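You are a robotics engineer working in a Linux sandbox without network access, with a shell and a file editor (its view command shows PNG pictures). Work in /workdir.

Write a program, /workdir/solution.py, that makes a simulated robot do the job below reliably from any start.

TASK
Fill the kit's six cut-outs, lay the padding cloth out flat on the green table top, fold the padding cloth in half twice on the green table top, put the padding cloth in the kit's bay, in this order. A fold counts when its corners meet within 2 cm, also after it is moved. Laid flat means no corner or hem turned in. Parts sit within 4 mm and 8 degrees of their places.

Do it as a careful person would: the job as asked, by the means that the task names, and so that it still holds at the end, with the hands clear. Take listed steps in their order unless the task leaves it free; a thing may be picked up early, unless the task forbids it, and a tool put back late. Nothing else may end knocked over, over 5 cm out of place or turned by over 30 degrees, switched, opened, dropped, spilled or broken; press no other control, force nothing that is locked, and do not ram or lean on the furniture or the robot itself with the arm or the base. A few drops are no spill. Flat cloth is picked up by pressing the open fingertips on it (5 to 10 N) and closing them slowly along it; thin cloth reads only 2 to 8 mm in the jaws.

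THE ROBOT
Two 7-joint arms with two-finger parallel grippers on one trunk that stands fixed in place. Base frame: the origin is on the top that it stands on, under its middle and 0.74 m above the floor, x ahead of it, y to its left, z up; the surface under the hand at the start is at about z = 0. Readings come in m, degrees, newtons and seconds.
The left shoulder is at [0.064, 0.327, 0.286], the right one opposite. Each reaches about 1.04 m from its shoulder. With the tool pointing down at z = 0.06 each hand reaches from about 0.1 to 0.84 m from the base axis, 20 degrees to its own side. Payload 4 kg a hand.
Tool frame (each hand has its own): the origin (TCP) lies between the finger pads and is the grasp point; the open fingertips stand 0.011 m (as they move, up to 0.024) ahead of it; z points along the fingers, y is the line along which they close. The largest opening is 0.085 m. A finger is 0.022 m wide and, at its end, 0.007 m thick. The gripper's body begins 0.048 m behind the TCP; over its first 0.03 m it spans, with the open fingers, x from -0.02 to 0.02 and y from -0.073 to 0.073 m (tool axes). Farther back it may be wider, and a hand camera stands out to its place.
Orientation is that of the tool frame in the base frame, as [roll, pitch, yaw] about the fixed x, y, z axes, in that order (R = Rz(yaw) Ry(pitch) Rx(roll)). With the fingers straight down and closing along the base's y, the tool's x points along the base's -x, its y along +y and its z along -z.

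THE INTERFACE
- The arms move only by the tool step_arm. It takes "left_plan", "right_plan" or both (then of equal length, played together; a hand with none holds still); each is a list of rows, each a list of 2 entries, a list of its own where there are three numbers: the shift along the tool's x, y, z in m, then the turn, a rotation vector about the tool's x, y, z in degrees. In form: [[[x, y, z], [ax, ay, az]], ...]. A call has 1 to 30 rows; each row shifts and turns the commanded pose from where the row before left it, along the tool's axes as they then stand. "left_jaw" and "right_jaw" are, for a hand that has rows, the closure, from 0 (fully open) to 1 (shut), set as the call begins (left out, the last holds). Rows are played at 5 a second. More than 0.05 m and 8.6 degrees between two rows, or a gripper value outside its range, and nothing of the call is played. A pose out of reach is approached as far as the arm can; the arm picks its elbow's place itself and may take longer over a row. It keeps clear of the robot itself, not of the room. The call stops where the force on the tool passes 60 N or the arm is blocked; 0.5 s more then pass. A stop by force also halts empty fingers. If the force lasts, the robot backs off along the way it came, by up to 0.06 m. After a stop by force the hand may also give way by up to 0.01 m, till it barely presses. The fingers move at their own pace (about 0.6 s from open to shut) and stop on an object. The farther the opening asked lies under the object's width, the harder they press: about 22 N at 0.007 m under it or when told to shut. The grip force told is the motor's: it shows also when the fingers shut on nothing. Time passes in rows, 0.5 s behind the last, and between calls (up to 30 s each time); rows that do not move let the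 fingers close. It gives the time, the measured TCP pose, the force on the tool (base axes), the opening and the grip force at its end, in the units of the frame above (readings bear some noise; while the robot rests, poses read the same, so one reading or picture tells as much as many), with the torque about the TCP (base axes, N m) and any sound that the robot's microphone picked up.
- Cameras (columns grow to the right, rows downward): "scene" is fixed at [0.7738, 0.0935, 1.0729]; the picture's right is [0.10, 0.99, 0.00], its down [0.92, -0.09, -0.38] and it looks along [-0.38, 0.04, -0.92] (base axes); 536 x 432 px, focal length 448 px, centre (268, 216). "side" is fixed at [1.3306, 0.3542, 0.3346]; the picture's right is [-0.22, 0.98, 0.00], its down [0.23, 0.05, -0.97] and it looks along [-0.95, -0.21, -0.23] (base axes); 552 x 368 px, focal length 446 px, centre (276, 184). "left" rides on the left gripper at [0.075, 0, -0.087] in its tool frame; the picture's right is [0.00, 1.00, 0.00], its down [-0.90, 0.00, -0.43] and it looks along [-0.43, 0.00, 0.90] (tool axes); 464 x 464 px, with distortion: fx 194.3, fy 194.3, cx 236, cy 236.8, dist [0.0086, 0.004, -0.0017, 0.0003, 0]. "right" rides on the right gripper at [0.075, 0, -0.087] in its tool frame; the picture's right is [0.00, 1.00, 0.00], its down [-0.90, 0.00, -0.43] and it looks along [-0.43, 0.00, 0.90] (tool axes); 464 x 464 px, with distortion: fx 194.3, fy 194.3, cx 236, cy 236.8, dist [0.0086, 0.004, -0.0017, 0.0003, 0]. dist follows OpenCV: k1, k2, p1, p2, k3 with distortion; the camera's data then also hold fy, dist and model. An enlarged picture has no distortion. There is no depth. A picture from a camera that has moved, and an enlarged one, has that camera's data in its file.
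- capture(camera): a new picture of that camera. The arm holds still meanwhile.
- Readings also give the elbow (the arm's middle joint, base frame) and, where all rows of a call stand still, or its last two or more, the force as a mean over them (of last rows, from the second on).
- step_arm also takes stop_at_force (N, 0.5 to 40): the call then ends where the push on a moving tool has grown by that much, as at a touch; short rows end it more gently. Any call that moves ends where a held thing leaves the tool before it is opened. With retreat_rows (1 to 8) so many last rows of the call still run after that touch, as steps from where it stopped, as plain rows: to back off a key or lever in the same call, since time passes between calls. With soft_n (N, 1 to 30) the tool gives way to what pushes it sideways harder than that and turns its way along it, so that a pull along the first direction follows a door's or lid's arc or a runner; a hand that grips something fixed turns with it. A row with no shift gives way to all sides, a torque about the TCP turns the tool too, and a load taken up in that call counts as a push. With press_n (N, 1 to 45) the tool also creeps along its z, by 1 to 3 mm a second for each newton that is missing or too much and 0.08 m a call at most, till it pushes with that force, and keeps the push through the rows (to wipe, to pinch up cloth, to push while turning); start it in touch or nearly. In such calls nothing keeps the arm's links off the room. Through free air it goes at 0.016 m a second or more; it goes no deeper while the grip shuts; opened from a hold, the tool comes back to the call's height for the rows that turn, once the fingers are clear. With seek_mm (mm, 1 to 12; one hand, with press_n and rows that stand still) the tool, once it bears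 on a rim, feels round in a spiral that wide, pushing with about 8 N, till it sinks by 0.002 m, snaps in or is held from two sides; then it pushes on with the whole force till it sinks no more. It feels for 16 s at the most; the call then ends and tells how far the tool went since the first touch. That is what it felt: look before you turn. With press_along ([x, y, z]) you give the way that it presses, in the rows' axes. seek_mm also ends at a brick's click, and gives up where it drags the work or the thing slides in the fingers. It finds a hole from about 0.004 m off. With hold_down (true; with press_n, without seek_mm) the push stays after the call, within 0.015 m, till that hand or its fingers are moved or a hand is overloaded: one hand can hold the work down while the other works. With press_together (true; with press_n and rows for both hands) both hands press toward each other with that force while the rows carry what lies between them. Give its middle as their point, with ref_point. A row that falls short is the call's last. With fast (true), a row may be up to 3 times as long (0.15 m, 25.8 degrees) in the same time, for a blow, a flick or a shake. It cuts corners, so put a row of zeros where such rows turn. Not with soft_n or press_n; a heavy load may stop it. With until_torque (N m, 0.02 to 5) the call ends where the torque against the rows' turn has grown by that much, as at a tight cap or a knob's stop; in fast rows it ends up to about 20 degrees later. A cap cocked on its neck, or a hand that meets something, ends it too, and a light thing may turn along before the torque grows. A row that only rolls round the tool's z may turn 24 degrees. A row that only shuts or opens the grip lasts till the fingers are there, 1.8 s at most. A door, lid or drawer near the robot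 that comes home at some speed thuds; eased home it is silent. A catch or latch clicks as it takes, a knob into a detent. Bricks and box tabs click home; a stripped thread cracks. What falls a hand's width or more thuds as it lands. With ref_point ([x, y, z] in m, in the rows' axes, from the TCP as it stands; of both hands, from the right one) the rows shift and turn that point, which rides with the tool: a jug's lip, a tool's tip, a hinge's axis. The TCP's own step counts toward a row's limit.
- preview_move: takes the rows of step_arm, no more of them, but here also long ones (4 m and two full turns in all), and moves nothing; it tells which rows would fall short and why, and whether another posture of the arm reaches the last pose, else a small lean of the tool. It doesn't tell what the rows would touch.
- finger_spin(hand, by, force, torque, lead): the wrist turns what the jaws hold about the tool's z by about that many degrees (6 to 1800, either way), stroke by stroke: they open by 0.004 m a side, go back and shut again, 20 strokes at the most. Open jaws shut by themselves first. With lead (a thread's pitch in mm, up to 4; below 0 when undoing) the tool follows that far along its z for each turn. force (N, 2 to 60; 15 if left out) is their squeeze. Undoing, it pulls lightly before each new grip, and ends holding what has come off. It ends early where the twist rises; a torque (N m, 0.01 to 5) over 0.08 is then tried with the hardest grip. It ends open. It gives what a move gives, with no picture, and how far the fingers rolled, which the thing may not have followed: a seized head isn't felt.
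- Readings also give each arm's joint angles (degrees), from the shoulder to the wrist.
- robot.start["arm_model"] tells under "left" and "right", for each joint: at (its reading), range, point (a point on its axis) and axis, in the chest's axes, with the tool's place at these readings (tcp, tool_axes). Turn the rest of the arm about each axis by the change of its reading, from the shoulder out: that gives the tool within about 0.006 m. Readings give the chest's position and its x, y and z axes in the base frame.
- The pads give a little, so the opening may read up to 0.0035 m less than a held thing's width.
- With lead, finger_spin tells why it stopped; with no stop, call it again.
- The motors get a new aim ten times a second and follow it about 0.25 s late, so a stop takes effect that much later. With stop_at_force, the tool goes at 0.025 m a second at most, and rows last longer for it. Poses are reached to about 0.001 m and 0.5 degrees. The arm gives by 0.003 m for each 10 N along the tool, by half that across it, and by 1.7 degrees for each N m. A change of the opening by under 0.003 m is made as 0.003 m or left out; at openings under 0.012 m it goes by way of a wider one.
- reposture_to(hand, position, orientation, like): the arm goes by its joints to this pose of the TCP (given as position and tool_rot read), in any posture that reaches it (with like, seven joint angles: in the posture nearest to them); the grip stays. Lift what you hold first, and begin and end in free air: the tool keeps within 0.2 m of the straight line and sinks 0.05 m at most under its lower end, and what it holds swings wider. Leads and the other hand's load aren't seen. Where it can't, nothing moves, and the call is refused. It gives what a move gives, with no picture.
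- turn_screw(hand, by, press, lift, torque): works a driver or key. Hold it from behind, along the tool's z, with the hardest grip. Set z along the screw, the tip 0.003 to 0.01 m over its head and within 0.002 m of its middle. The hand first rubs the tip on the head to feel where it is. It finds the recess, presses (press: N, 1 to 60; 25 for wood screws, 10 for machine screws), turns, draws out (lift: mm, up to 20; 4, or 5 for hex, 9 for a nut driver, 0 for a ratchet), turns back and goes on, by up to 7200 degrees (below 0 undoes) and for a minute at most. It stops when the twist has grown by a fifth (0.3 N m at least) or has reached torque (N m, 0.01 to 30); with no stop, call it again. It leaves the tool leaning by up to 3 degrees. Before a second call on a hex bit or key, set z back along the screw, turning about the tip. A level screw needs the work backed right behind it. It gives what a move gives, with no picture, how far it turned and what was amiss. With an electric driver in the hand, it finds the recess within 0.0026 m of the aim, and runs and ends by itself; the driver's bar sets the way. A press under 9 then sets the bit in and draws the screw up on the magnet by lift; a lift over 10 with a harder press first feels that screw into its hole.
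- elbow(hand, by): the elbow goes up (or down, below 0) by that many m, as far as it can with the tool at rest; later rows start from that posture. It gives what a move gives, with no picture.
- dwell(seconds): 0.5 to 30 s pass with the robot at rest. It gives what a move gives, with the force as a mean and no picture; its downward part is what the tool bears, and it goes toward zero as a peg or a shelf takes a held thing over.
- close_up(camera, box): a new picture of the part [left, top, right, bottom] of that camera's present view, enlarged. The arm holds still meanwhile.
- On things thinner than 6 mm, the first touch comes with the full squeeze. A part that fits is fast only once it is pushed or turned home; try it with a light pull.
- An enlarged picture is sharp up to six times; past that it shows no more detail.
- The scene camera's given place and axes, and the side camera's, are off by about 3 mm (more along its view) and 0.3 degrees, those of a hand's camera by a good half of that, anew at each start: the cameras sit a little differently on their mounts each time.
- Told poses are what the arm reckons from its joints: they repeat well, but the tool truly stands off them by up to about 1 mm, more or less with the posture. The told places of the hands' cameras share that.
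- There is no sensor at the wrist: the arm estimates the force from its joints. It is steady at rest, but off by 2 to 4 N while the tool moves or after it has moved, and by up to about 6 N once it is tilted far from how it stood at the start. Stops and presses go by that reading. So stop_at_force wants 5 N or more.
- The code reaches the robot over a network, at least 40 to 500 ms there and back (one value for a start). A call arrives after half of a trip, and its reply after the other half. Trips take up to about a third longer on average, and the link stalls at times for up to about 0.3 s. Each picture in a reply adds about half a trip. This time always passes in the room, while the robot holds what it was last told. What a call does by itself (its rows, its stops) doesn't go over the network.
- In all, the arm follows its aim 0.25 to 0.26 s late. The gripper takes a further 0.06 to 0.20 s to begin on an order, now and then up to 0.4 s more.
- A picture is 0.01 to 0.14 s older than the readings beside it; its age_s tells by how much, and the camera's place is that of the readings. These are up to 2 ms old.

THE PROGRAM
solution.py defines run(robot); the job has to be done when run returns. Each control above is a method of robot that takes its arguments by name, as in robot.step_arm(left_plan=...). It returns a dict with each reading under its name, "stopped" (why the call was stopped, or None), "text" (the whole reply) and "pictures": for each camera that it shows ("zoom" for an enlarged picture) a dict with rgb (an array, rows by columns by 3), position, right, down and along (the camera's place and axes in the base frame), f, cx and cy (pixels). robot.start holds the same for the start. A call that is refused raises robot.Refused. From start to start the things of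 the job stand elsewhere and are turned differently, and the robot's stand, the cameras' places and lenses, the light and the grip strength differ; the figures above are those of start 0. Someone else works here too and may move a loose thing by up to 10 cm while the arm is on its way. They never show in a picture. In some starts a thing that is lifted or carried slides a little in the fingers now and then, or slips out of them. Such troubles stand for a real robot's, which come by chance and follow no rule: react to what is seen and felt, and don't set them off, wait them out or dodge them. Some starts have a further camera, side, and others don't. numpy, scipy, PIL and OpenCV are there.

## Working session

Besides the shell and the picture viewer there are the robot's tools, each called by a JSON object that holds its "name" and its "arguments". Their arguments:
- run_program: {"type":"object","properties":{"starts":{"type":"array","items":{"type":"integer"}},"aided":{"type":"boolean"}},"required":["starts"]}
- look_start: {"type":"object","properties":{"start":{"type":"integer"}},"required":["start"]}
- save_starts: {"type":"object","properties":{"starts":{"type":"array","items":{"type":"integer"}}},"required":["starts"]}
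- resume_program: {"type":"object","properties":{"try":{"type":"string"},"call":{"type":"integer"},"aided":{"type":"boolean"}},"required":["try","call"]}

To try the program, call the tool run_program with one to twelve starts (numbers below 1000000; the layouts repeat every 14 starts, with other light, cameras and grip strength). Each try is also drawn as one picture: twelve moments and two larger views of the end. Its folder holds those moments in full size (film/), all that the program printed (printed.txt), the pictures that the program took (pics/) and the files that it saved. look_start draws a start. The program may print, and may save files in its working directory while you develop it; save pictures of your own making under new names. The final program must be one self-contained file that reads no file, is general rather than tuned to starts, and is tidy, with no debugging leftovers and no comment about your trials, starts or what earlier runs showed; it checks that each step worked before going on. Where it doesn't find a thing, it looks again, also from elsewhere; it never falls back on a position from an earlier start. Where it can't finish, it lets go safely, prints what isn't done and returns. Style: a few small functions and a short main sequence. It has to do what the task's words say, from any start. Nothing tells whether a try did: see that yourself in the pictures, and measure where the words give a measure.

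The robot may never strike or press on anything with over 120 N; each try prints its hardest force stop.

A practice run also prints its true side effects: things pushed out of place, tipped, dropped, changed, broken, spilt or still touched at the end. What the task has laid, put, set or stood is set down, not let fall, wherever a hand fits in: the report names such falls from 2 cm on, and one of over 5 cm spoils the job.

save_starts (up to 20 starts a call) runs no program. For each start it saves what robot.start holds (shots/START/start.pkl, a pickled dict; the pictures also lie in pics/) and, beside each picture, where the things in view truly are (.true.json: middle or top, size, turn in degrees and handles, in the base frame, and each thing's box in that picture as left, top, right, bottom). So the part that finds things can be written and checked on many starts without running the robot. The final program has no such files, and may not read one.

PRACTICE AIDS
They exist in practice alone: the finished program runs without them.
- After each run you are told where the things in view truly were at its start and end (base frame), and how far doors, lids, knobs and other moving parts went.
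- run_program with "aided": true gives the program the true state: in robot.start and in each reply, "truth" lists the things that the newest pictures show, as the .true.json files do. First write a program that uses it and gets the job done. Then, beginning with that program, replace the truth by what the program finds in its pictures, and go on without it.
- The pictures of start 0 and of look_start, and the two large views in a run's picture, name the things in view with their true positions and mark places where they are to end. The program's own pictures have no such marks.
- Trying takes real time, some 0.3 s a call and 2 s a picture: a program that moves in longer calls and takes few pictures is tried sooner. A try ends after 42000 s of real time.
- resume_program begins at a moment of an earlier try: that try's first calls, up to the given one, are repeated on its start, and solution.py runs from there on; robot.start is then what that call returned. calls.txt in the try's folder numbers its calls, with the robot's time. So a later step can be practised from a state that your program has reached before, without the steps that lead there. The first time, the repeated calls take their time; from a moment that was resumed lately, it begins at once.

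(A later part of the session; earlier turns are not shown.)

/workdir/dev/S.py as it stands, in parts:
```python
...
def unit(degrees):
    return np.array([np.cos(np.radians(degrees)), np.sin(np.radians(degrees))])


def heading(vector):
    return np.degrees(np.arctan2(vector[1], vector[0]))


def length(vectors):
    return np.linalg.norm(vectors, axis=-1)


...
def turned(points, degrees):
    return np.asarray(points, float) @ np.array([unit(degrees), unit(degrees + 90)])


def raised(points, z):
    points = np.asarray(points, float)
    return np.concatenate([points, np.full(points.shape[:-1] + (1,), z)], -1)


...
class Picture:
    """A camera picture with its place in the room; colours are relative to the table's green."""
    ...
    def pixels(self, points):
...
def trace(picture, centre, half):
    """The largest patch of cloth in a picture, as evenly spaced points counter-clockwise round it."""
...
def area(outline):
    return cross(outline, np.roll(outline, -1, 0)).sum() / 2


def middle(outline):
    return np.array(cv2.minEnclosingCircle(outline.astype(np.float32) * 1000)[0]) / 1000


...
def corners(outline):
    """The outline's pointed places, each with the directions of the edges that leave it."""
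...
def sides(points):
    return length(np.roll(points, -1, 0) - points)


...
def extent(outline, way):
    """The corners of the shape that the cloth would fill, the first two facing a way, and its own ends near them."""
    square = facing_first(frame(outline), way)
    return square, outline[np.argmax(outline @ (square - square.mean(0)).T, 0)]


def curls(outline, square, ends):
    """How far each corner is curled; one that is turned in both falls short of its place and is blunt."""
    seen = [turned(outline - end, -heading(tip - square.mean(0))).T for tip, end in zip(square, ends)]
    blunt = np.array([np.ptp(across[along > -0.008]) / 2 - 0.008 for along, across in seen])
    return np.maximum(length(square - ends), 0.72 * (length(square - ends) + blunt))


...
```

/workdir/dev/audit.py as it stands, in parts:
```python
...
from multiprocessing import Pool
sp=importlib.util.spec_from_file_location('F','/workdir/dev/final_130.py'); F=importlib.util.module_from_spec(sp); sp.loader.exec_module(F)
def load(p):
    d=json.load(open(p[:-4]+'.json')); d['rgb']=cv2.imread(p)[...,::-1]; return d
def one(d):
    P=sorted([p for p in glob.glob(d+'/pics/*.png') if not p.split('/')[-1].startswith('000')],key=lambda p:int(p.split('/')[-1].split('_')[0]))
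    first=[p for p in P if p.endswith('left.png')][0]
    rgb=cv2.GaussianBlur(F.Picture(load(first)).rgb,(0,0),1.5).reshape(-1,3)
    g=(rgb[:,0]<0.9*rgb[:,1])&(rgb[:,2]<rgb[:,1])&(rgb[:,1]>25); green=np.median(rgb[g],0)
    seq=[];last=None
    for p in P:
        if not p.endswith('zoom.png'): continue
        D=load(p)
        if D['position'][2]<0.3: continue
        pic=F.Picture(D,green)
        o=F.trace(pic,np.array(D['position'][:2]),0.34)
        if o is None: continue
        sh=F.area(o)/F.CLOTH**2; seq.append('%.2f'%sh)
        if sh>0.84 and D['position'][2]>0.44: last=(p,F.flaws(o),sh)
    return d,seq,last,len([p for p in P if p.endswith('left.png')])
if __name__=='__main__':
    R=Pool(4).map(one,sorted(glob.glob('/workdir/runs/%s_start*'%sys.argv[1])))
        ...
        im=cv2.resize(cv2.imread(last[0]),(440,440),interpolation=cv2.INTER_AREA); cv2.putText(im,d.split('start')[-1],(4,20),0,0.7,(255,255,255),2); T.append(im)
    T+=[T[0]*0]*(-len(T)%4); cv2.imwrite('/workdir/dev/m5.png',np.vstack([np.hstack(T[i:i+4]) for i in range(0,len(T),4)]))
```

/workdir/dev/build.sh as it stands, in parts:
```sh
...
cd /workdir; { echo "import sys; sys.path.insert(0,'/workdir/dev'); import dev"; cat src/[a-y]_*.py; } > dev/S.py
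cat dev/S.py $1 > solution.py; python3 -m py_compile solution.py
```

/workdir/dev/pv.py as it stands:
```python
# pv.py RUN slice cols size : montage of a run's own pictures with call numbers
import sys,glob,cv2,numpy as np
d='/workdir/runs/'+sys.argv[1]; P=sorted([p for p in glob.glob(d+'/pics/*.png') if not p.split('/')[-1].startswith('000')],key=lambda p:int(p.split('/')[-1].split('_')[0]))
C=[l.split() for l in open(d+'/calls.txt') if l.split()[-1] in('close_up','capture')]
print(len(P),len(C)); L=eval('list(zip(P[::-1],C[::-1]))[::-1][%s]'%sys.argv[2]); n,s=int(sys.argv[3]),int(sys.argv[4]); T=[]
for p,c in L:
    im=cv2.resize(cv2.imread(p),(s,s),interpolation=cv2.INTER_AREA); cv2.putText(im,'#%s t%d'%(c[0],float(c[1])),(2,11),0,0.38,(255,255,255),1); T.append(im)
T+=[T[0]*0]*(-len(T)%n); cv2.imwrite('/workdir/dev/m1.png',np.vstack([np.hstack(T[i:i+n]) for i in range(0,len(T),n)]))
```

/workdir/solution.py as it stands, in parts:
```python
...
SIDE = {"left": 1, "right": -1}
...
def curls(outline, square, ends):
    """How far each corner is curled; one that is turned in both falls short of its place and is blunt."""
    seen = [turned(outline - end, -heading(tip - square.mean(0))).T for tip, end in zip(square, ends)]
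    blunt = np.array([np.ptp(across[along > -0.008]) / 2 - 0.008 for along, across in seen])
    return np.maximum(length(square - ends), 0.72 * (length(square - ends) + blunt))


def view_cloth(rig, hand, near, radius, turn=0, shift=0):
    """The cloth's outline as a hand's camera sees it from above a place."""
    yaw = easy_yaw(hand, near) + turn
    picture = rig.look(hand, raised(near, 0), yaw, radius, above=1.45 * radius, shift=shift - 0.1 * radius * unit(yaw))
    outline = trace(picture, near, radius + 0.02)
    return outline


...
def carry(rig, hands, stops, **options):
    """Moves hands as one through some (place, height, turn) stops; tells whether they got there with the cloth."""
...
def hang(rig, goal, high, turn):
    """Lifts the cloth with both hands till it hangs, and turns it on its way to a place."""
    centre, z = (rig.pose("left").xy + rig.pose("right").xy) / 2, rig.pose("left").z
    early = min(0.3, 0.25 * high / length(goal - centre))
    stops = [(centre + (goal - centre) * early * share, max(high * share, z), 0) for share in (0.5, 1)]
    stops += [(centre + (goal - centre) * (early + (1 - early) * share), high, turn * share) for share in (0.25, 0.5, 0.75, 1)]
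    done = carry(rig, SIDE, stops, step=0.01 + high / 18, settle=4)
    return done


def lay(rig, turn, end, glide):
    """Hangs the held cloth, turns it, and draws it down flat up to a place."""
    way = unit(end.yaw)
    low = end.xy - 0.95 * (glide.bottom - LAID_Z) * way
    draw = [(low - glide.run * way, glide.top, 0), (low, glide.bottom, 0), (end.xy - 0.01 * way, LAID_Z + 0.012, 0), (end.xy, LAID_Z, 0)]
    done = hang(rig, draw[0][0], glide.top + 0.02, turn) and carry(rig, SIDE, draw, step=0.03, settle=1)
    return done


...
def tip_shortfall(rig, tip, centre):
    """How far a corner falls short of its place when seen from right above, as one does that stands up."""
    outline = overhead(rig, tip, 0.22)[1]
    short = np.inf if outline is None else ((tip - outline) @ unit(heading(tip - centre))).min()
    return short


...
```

View /workdir/dev/m6.png

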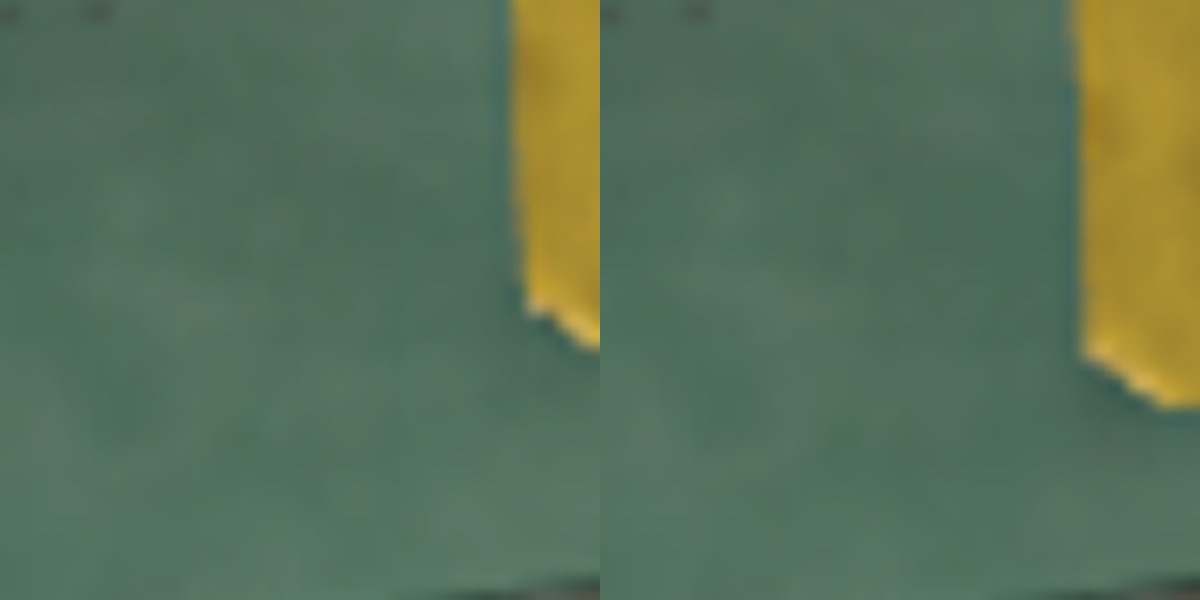

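View /workdir/dev/m1.png

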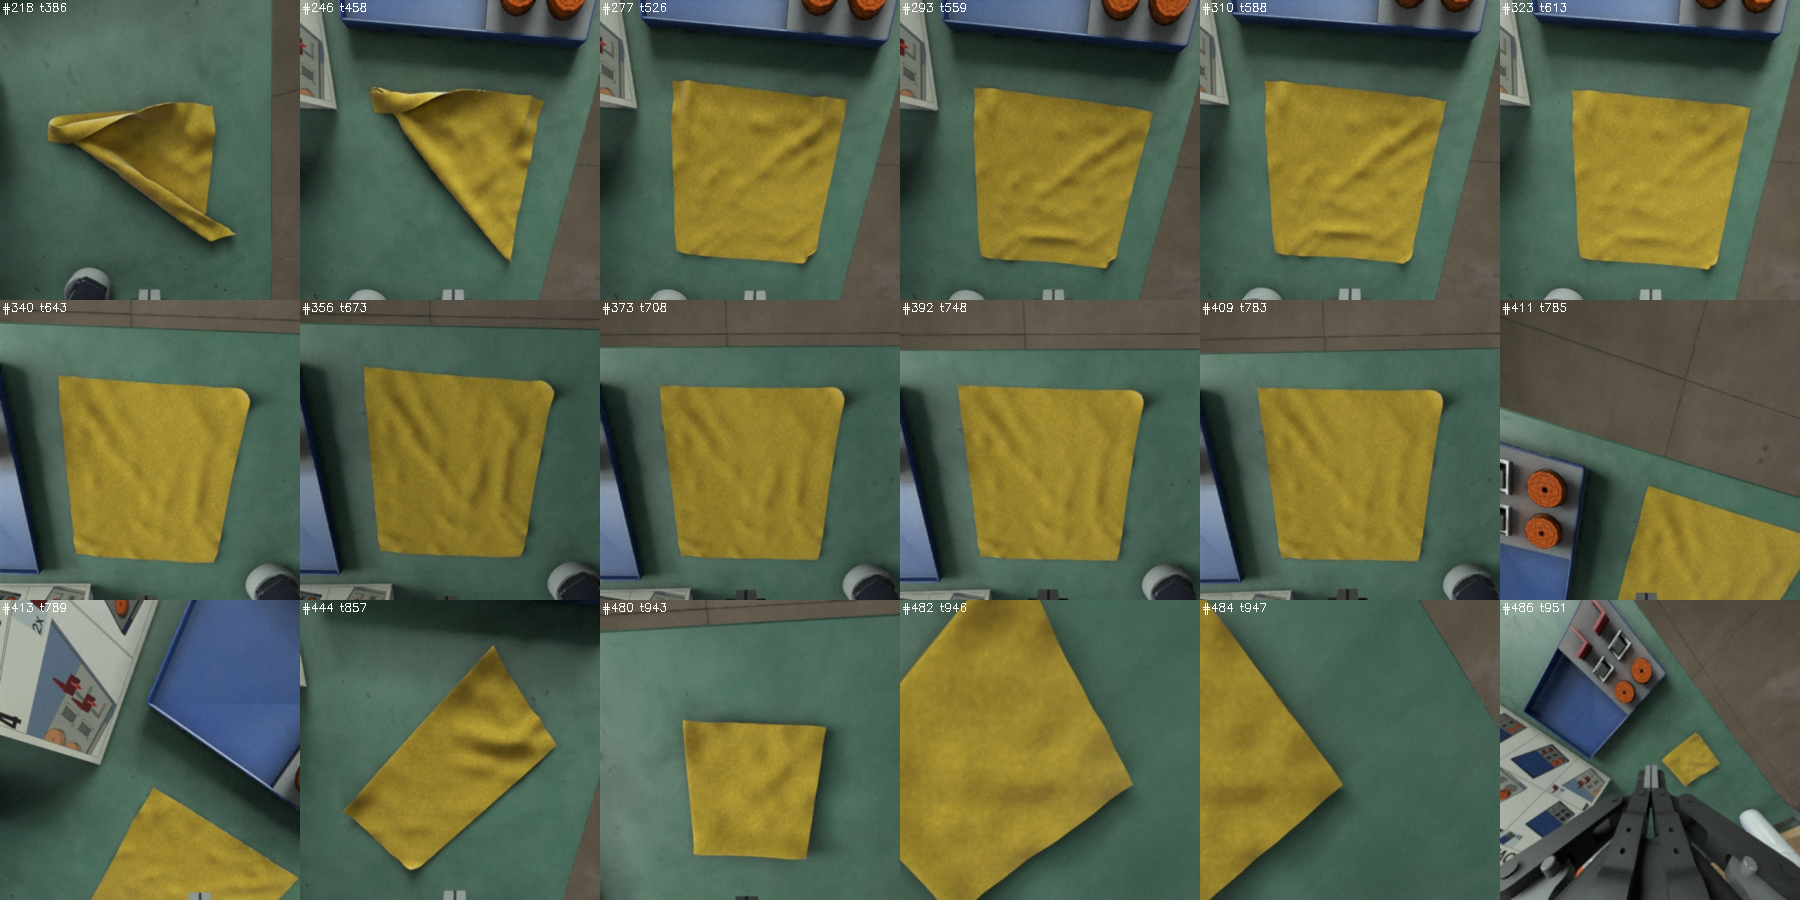

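```bash
cd /workdir; ls runs | sed 's/_start.*//' | sort -n | uniq -c | tail -16 | tr '\n' ';'; cat > dev/audit2.py <<'E'
from audit import *
def two(d):
    P=sorted([p for p in glob.glob(d+'/pics/*.png') if not p.split('/')[-1].startswith('000')],key=lambda p:int(p.split('/')[-1].split('_')[0]))
    L=[p for p in P if p.endswith('left.png')]
    if not L: return []
    rgb=cv2.GaussianBlur(F.Picture(load(L[0])).rgb,(0,0),1.5).reshape(-1,3)
    g=(rgb[:,0]<0.9*rgb[:,1])&(rgb[:,2]<rgb[:,1])&(rgb[:,1]>25); green=np.median(rgb[g],0)
    out=[]
    for p in P:
        if not p.endswith('zoom.png'): continue
        if json.load(open(p[:-4]+'.json'))['position'][2]<0.44: continue
        D=load(p); pic=F.Picture(D,green)
        o=F.trace(pic,np.array(D['position'][:2]),0.5)
        if o is None or F.area(o)/F.CLOTH**2<0.9: continue
        o=F.trace(pic,F.middle(o),0.29)
        sq,ends=F.extent(o,0); c=F.curls(o,sq,ends); m=F.length(sq-ends)
        for i in range(4):
            a=F.heading(sq[i]-sq.mean(0)); s=np.arange(-50,50)*0.0007
            grid=sq[i]+F.turned(np.dstack(np.meshgrid(s,s))+(-0.015,0),a)
            uv=pic.pixels(F.raised(grid,0.002)).astype(np.float32)
            crop=cv2.remap(np.ascontiguousarray(D['rgb'][...,::-1]),uv[...,0],uv[...,1],cv2.INTER_LINEAR)
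            view=(sq[i]-pic.position[:2])@F.unit(a)/pic.position[2]
            out.append((d.split('/')[-1],p.split('/')[-1][:-9],i,c[i],m[i],view,crop,F.CLOTH-F.sides(ends).min()))
    return out
if __name__=='__main__':
    import pickle
    R=sum(Pool(4).map(two,sorted(glob.glob('/workdir/runs/130_start*')+glob.glob('/workdir/runs/12[12]_start*'))),[])
    pickle.dump(R,open('/workdir/dev/corners.pkl','wb'))
    c=np.array([r[3] for r in R])*1e3; print(len(c),np.histogram(c,np.arange(0,24))[0])
    S=sorted([r for r in R if 0.0068<r[3]<0.0135],key=lambda r:r[3]); T=[]
    for r in S[::max(1,len(S)//140+(len(S)%140>0))]:
        im=cv2.resize(r[6],(125,125)); cv2.putText(im,'%.1f/%.1f v%.1f'%(r[3]*1e3,r[4]*1e3,r[5]),(1,11),0,0.38,(255,255,255),1); cv2.putText(im,r[0].split('start')[1]+' '+r[1],(50,121),0,0.38,(255,255,255),1); T.append(im)
    T+=[T[0]*0]*(-len(T)%14); cv2.imwrite('/workdir/dev/m5.png',np.vstack([np.hstack(T[i:i+14]) for i in range(0,len(T),14)]))
E
cd dev; time python3 audit2.py
```

```text
      1 115;      1 116;      1 117;      1 118;      1 119;     12 120;      1 121;     12 122;      1 123;      1 124;      1 125;      1 126;      1 127;      9 128;      1 129;     12 130;1144 [ 31  74 159 181 152 102  84  49  46  45  20  25  17  20  13  17  21  18
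  17  10   8   4   5]
real	0m16.392s
user	0m24.536s
sys	0m6.708s
```

View /workdir/dev/m5.png

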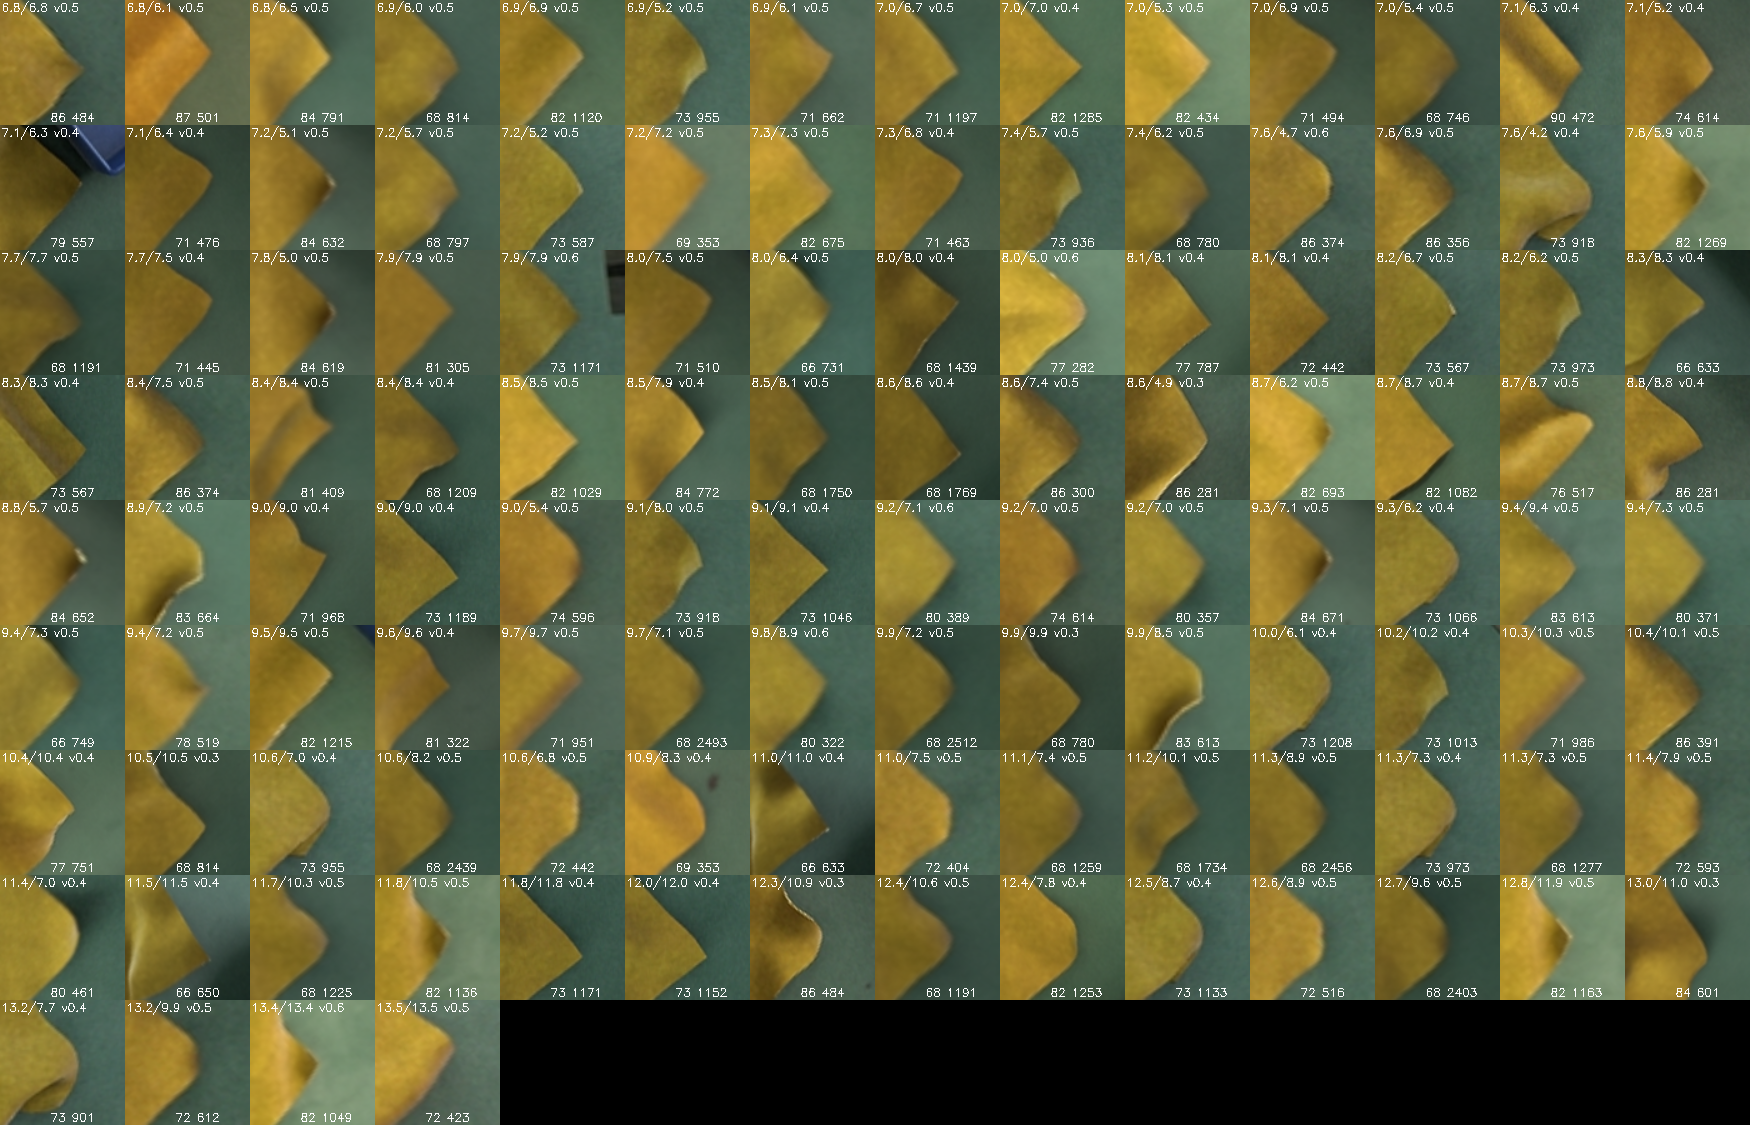

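```bash
cd /workdir/dev; python3 - <<'E'
import re
s=open('audit2.py').read()
s=s.replace("        for i in range(4):\n","        bl=[np.ptp(ac[al>-0.008])/2-0.008 for al,ac in [F.turned(o-e,-F.heading(t-sq.mean(0))).T for t,e in zip(sq,ends)]]\n        nxt=P[P.index(p)+1:P.index(p)+3]; acc=len(nxt)==2 and all(0.37<json.load(open(q[:-4]+'.json'))['position'][2]<0.44 and q.endswith('zoom.png') for q in nxt)\n        for i in range(4):\n")
s=s.replace("F.sides(ends).min()))","F.sides(ends).min(),bl[i],acc))")
s=s.replace("S=sorted([r for r in R if 0.0068<r[3]<0.0135],key=lambda r:r[3])","S=sorted([r for r in R if r[3]<0.0128 and r[8]>0.0035],key=lambda r:r[8]); print(len(S)); print(sorted([(round(r[8]*1e3,1),r[0],r[1]) for r in R if r[9] and r[8]>0.003])); print(sum(r[9] for r in R)/4)")
s=s.replace("'%.1f/%.1f v%.1f'%(r[3]*1e3,r[4]*1e3,r[5])","'b%.1f m%.1f %s'%(r[8]*1e3,r[4]*1e3,'ACC'*r[9])")
open('audit2.py','w').write(s)
E
python3 audit2.py; cd ..; python3 dev/pv.py 130_start78 -12: 4 440
```

```text
1144 [ 31  74 159 181 152 102  84  49  46  45  20  25  17  20  13  17  21  18
  17  10   8   4   5]
166
[(np.float64(3.1), '130_start82', '712'), (np.float64(3.2), '122_start68', '1821'), (np.float64(3.2), '122_start71', '699'), (np.float64(3.3), '122_start69', '557'), (np.float64(3.3), '122_start71', '1023'), (np.float64(3.3), '122_start72', '665'), (np.float64(3.4), '122_start69', '421'), (np.float64(3.4), '122_start69', '449'), (np.float64(3.4), '122_start69', '475'), (np.float64(3.4), '122_start72', '665'), (np.float64(3.4), '122_start77', '841'), (np.float64(3.4), '130_start78', '574'), (np.float64(3.4), '130_start85', '430'), (np.float64(3.5), '122_start69', '394'), (np.float64(3.5), '122_start69', '502'), (np.float64(3.5), '122_start69', '583'), (np.float64(3.5), '130_start79',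 '576'), (np.float64(3.5), '130_start80', '461'), (np.float64(3.6), '122_start69', '529'), (np.float64(3.6), '130_start83', '701'), (np.float64(3.7), '130_start78', '574'), (np.float64(4.3), '130_start84', '846'), (np.float64(4.4), '122_start68', '414'), (np.float64(4.4), '130_start82', '434'), (np.float64(4.8), '122_start73', '587'), (np.float64(5.0), '130_start82', '1831'), (np.float64(5.0), '130_start82', '712'), (np.float64(5.2), '122_start74', '634'), (np.float64(5.7), '122_start66', '749'), (np.float64(6.5), '122_start68', '2512'), (np.float64(8.8), '130_start80', '461')]
45.0
82 82
```

View /workdir/dev/m5.png

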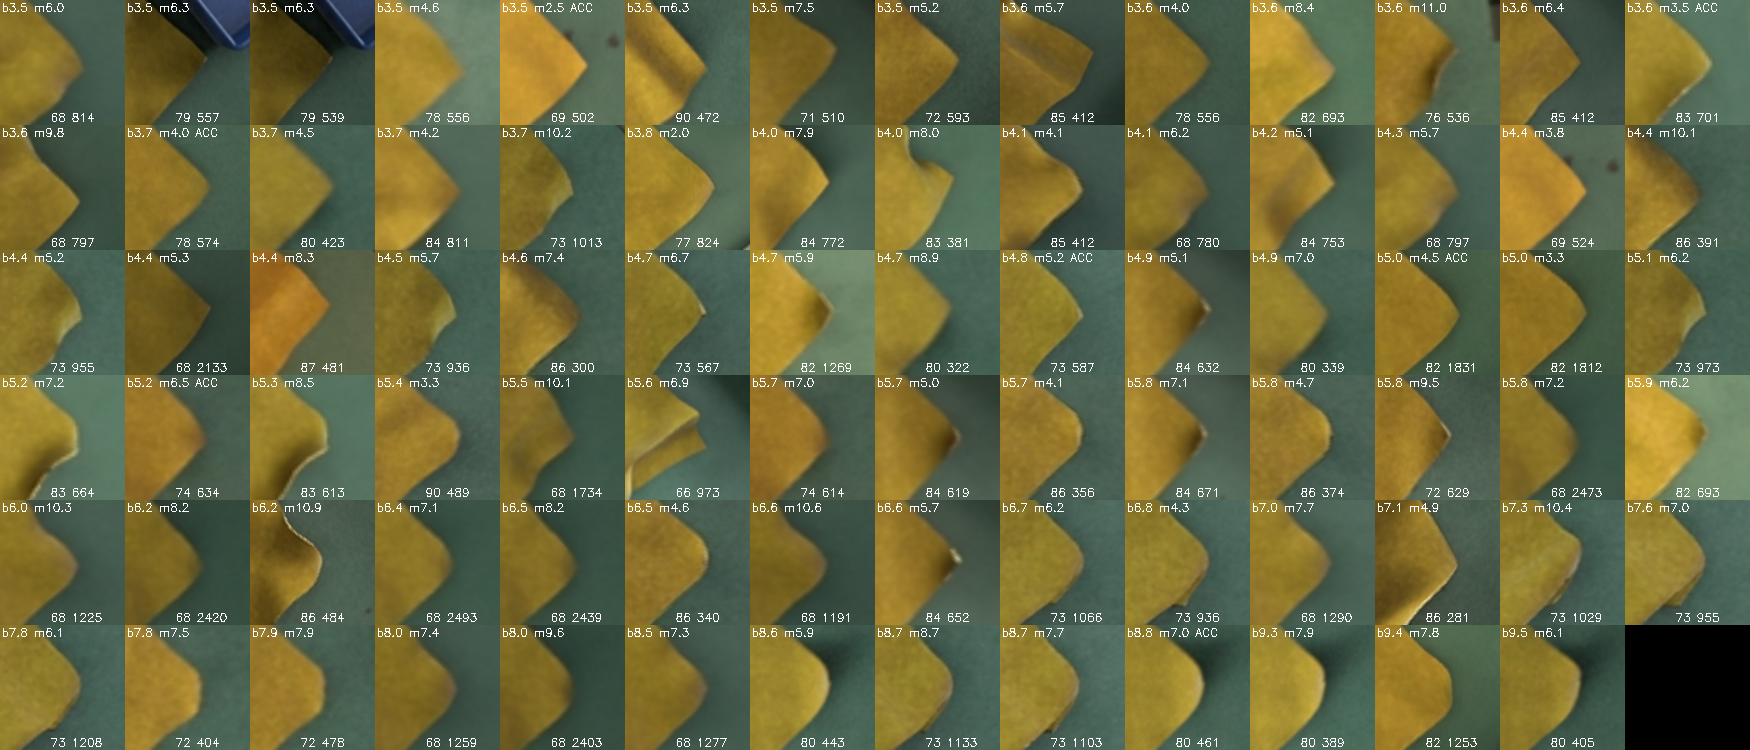

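View /workdir/dev/m1.png

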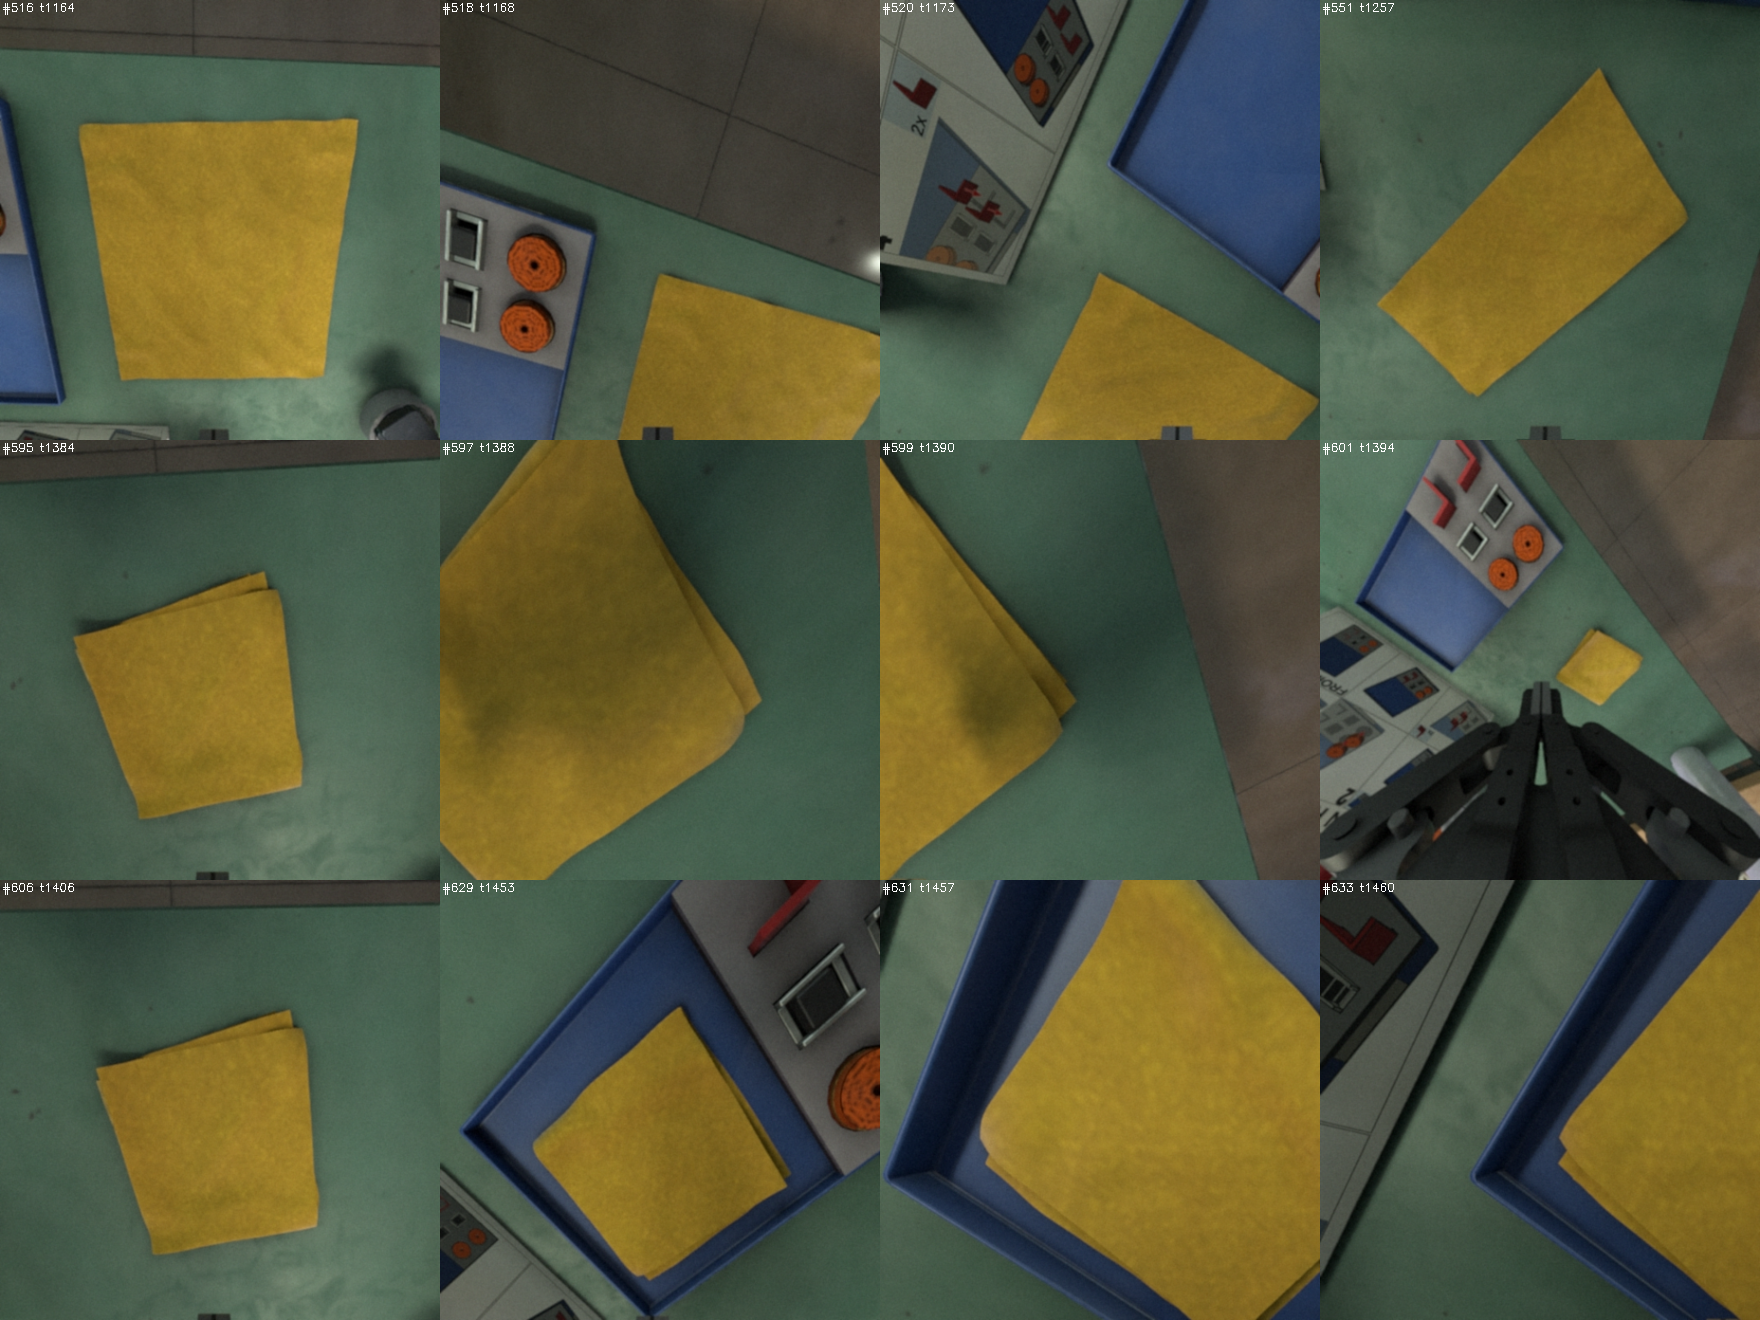

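```bash
cd /workdir; python3 - <<'E'
s=open('dev/final_130.py').read()
def rep(a,b):
    global s
    assert s.count(a)==1,a
    s=s.replace(a,b)
rep('''one that is turned in both falls short of its place and is blunt."""''','''one that is turned in falls short of its place, is blunt, or both."""''')
rep('''    return np.maximum(length(square - ends), 0.72 * (length(square - ends) + blunt))
''','''    short = length(square - ends)
    return np.max([short, 1.9 * blunt, 0.72 * (short + blunt)], 0)
''')
rep('''    outline = trace(picture, near, radius + 0.02)
    return outline
''','''    return trace(picture, near, radius + 0.02)
''')
rep('''    done = carry(rig, SIDE, stops, step=0.01 + high / 18, settle=4)
    return done
''','''    return carry(rig, SIDE, stops, step=0.01 + high / 18, settle=4)
''')
rep('''    done = hang(rig, draw[0][0], glide.top + 0.02, turn) and carry(rig, SIDE, draw, step=0.03, settle=1)
    return done
''','''    return hang(rig, draw[0][0], glide.top + 0.02, turn) and carry(rig, SIDE, draw, step=0.03, settle=1)
''')
rep('''    short = np.inf if outline is None else ((tip - outline) @ unit(heading(tip - centre))).min()
    return short
''','''    return np.inf if outline is None else ((tip - outline) @ unit(heading(tip - centre))).min()
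''')
open('solution.py','w').write(s); open('dev/final_131.py','w').write(s)
E
python3 -m py_compile solution.py; diff dev/final_130.py solution.py; cd dev; sed -i 's/final_130/final_131/' audit.py; python3 audit.py 130 | grep flat
```

```text
879c879
<     """How far each corner is curled; one that is turned in both falls short of its place and is blunt."""
---
>     """How far each corner is curled; one that is turned in falls short of its place, is blunt, or both."""
882c882,883
<     return np.maximum(length(square - ends), 0.72 * (length(square - ends) + blunt))
---
>     short = length(square - ends)
>     return np.max([short, 1.9 * blunt, 0.72 * (short + blunt)], 0)
889,890c890
<     outline = trace(picture, near, radius + 0.02)
<     return outline
---
>     return trace(picture, near, radius + 0.02)
1053,1054c1053
<     done = carry(rig, SIDE, stops, step=0.01 + high / 18, settle=4)
<     return done
---
>     return carry(rig, SIDE, stops, step=0.01 + high / 18, settle=4)
1062,1063c1061
<     done = hang(rig, draw[0][0], glide.top + 0.02, turn) and carry(rig, SIDE, draw, step=0.03, settle=1)
<     return done
---
>     return hang(rig, draw[0][0], glide.top + 0.02, turn) and carry(rig, SIDE, draw, step=0.03, settle=1)
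1391,1392c1389
<     short = np.inf if outline is None else ((tip - outline) @ unit(heading(tip - centre))).min()
<     return short
---
>     return np.inf if outline is None else ((tip - outline) @ unit(heading(tip - centre))).min()
130_start78 views 13 flat: share 0.99 corner 7.0 hem 6.7
130_start79 views 11 flat: share 0.98 corner 6.9 hem 14.4
130_start80 views 15 flat: share 1.00 corner 17.3 hem 5.9
130_start81 views 12 flat: share 1.00 corner 3.9 hem 5.7
130_start82 views 13 flat: share 0.99 corner 9.2 hem 7.3
130_start83 views 11 flat: share 0.99 corner 6.6 hem 3.8
130_start84 views 13 flat: share 1.02 corner 6.8 hem 2.3
130_start85 views 11 flat: share 0.99 corner 7.6 hem 6.9
130_start86 views 11 flat: share 1.00 corner 5.7 hem 6.4
130_start87 views 25 flat: share 0.99 corner 4.5 hem 7.7
130_start88 views 11 flat: share 0.99 corner 4.0 hem 5.6
130_start90 views 16 flat: share 1.00 corner 6.2 hem 3.4
```

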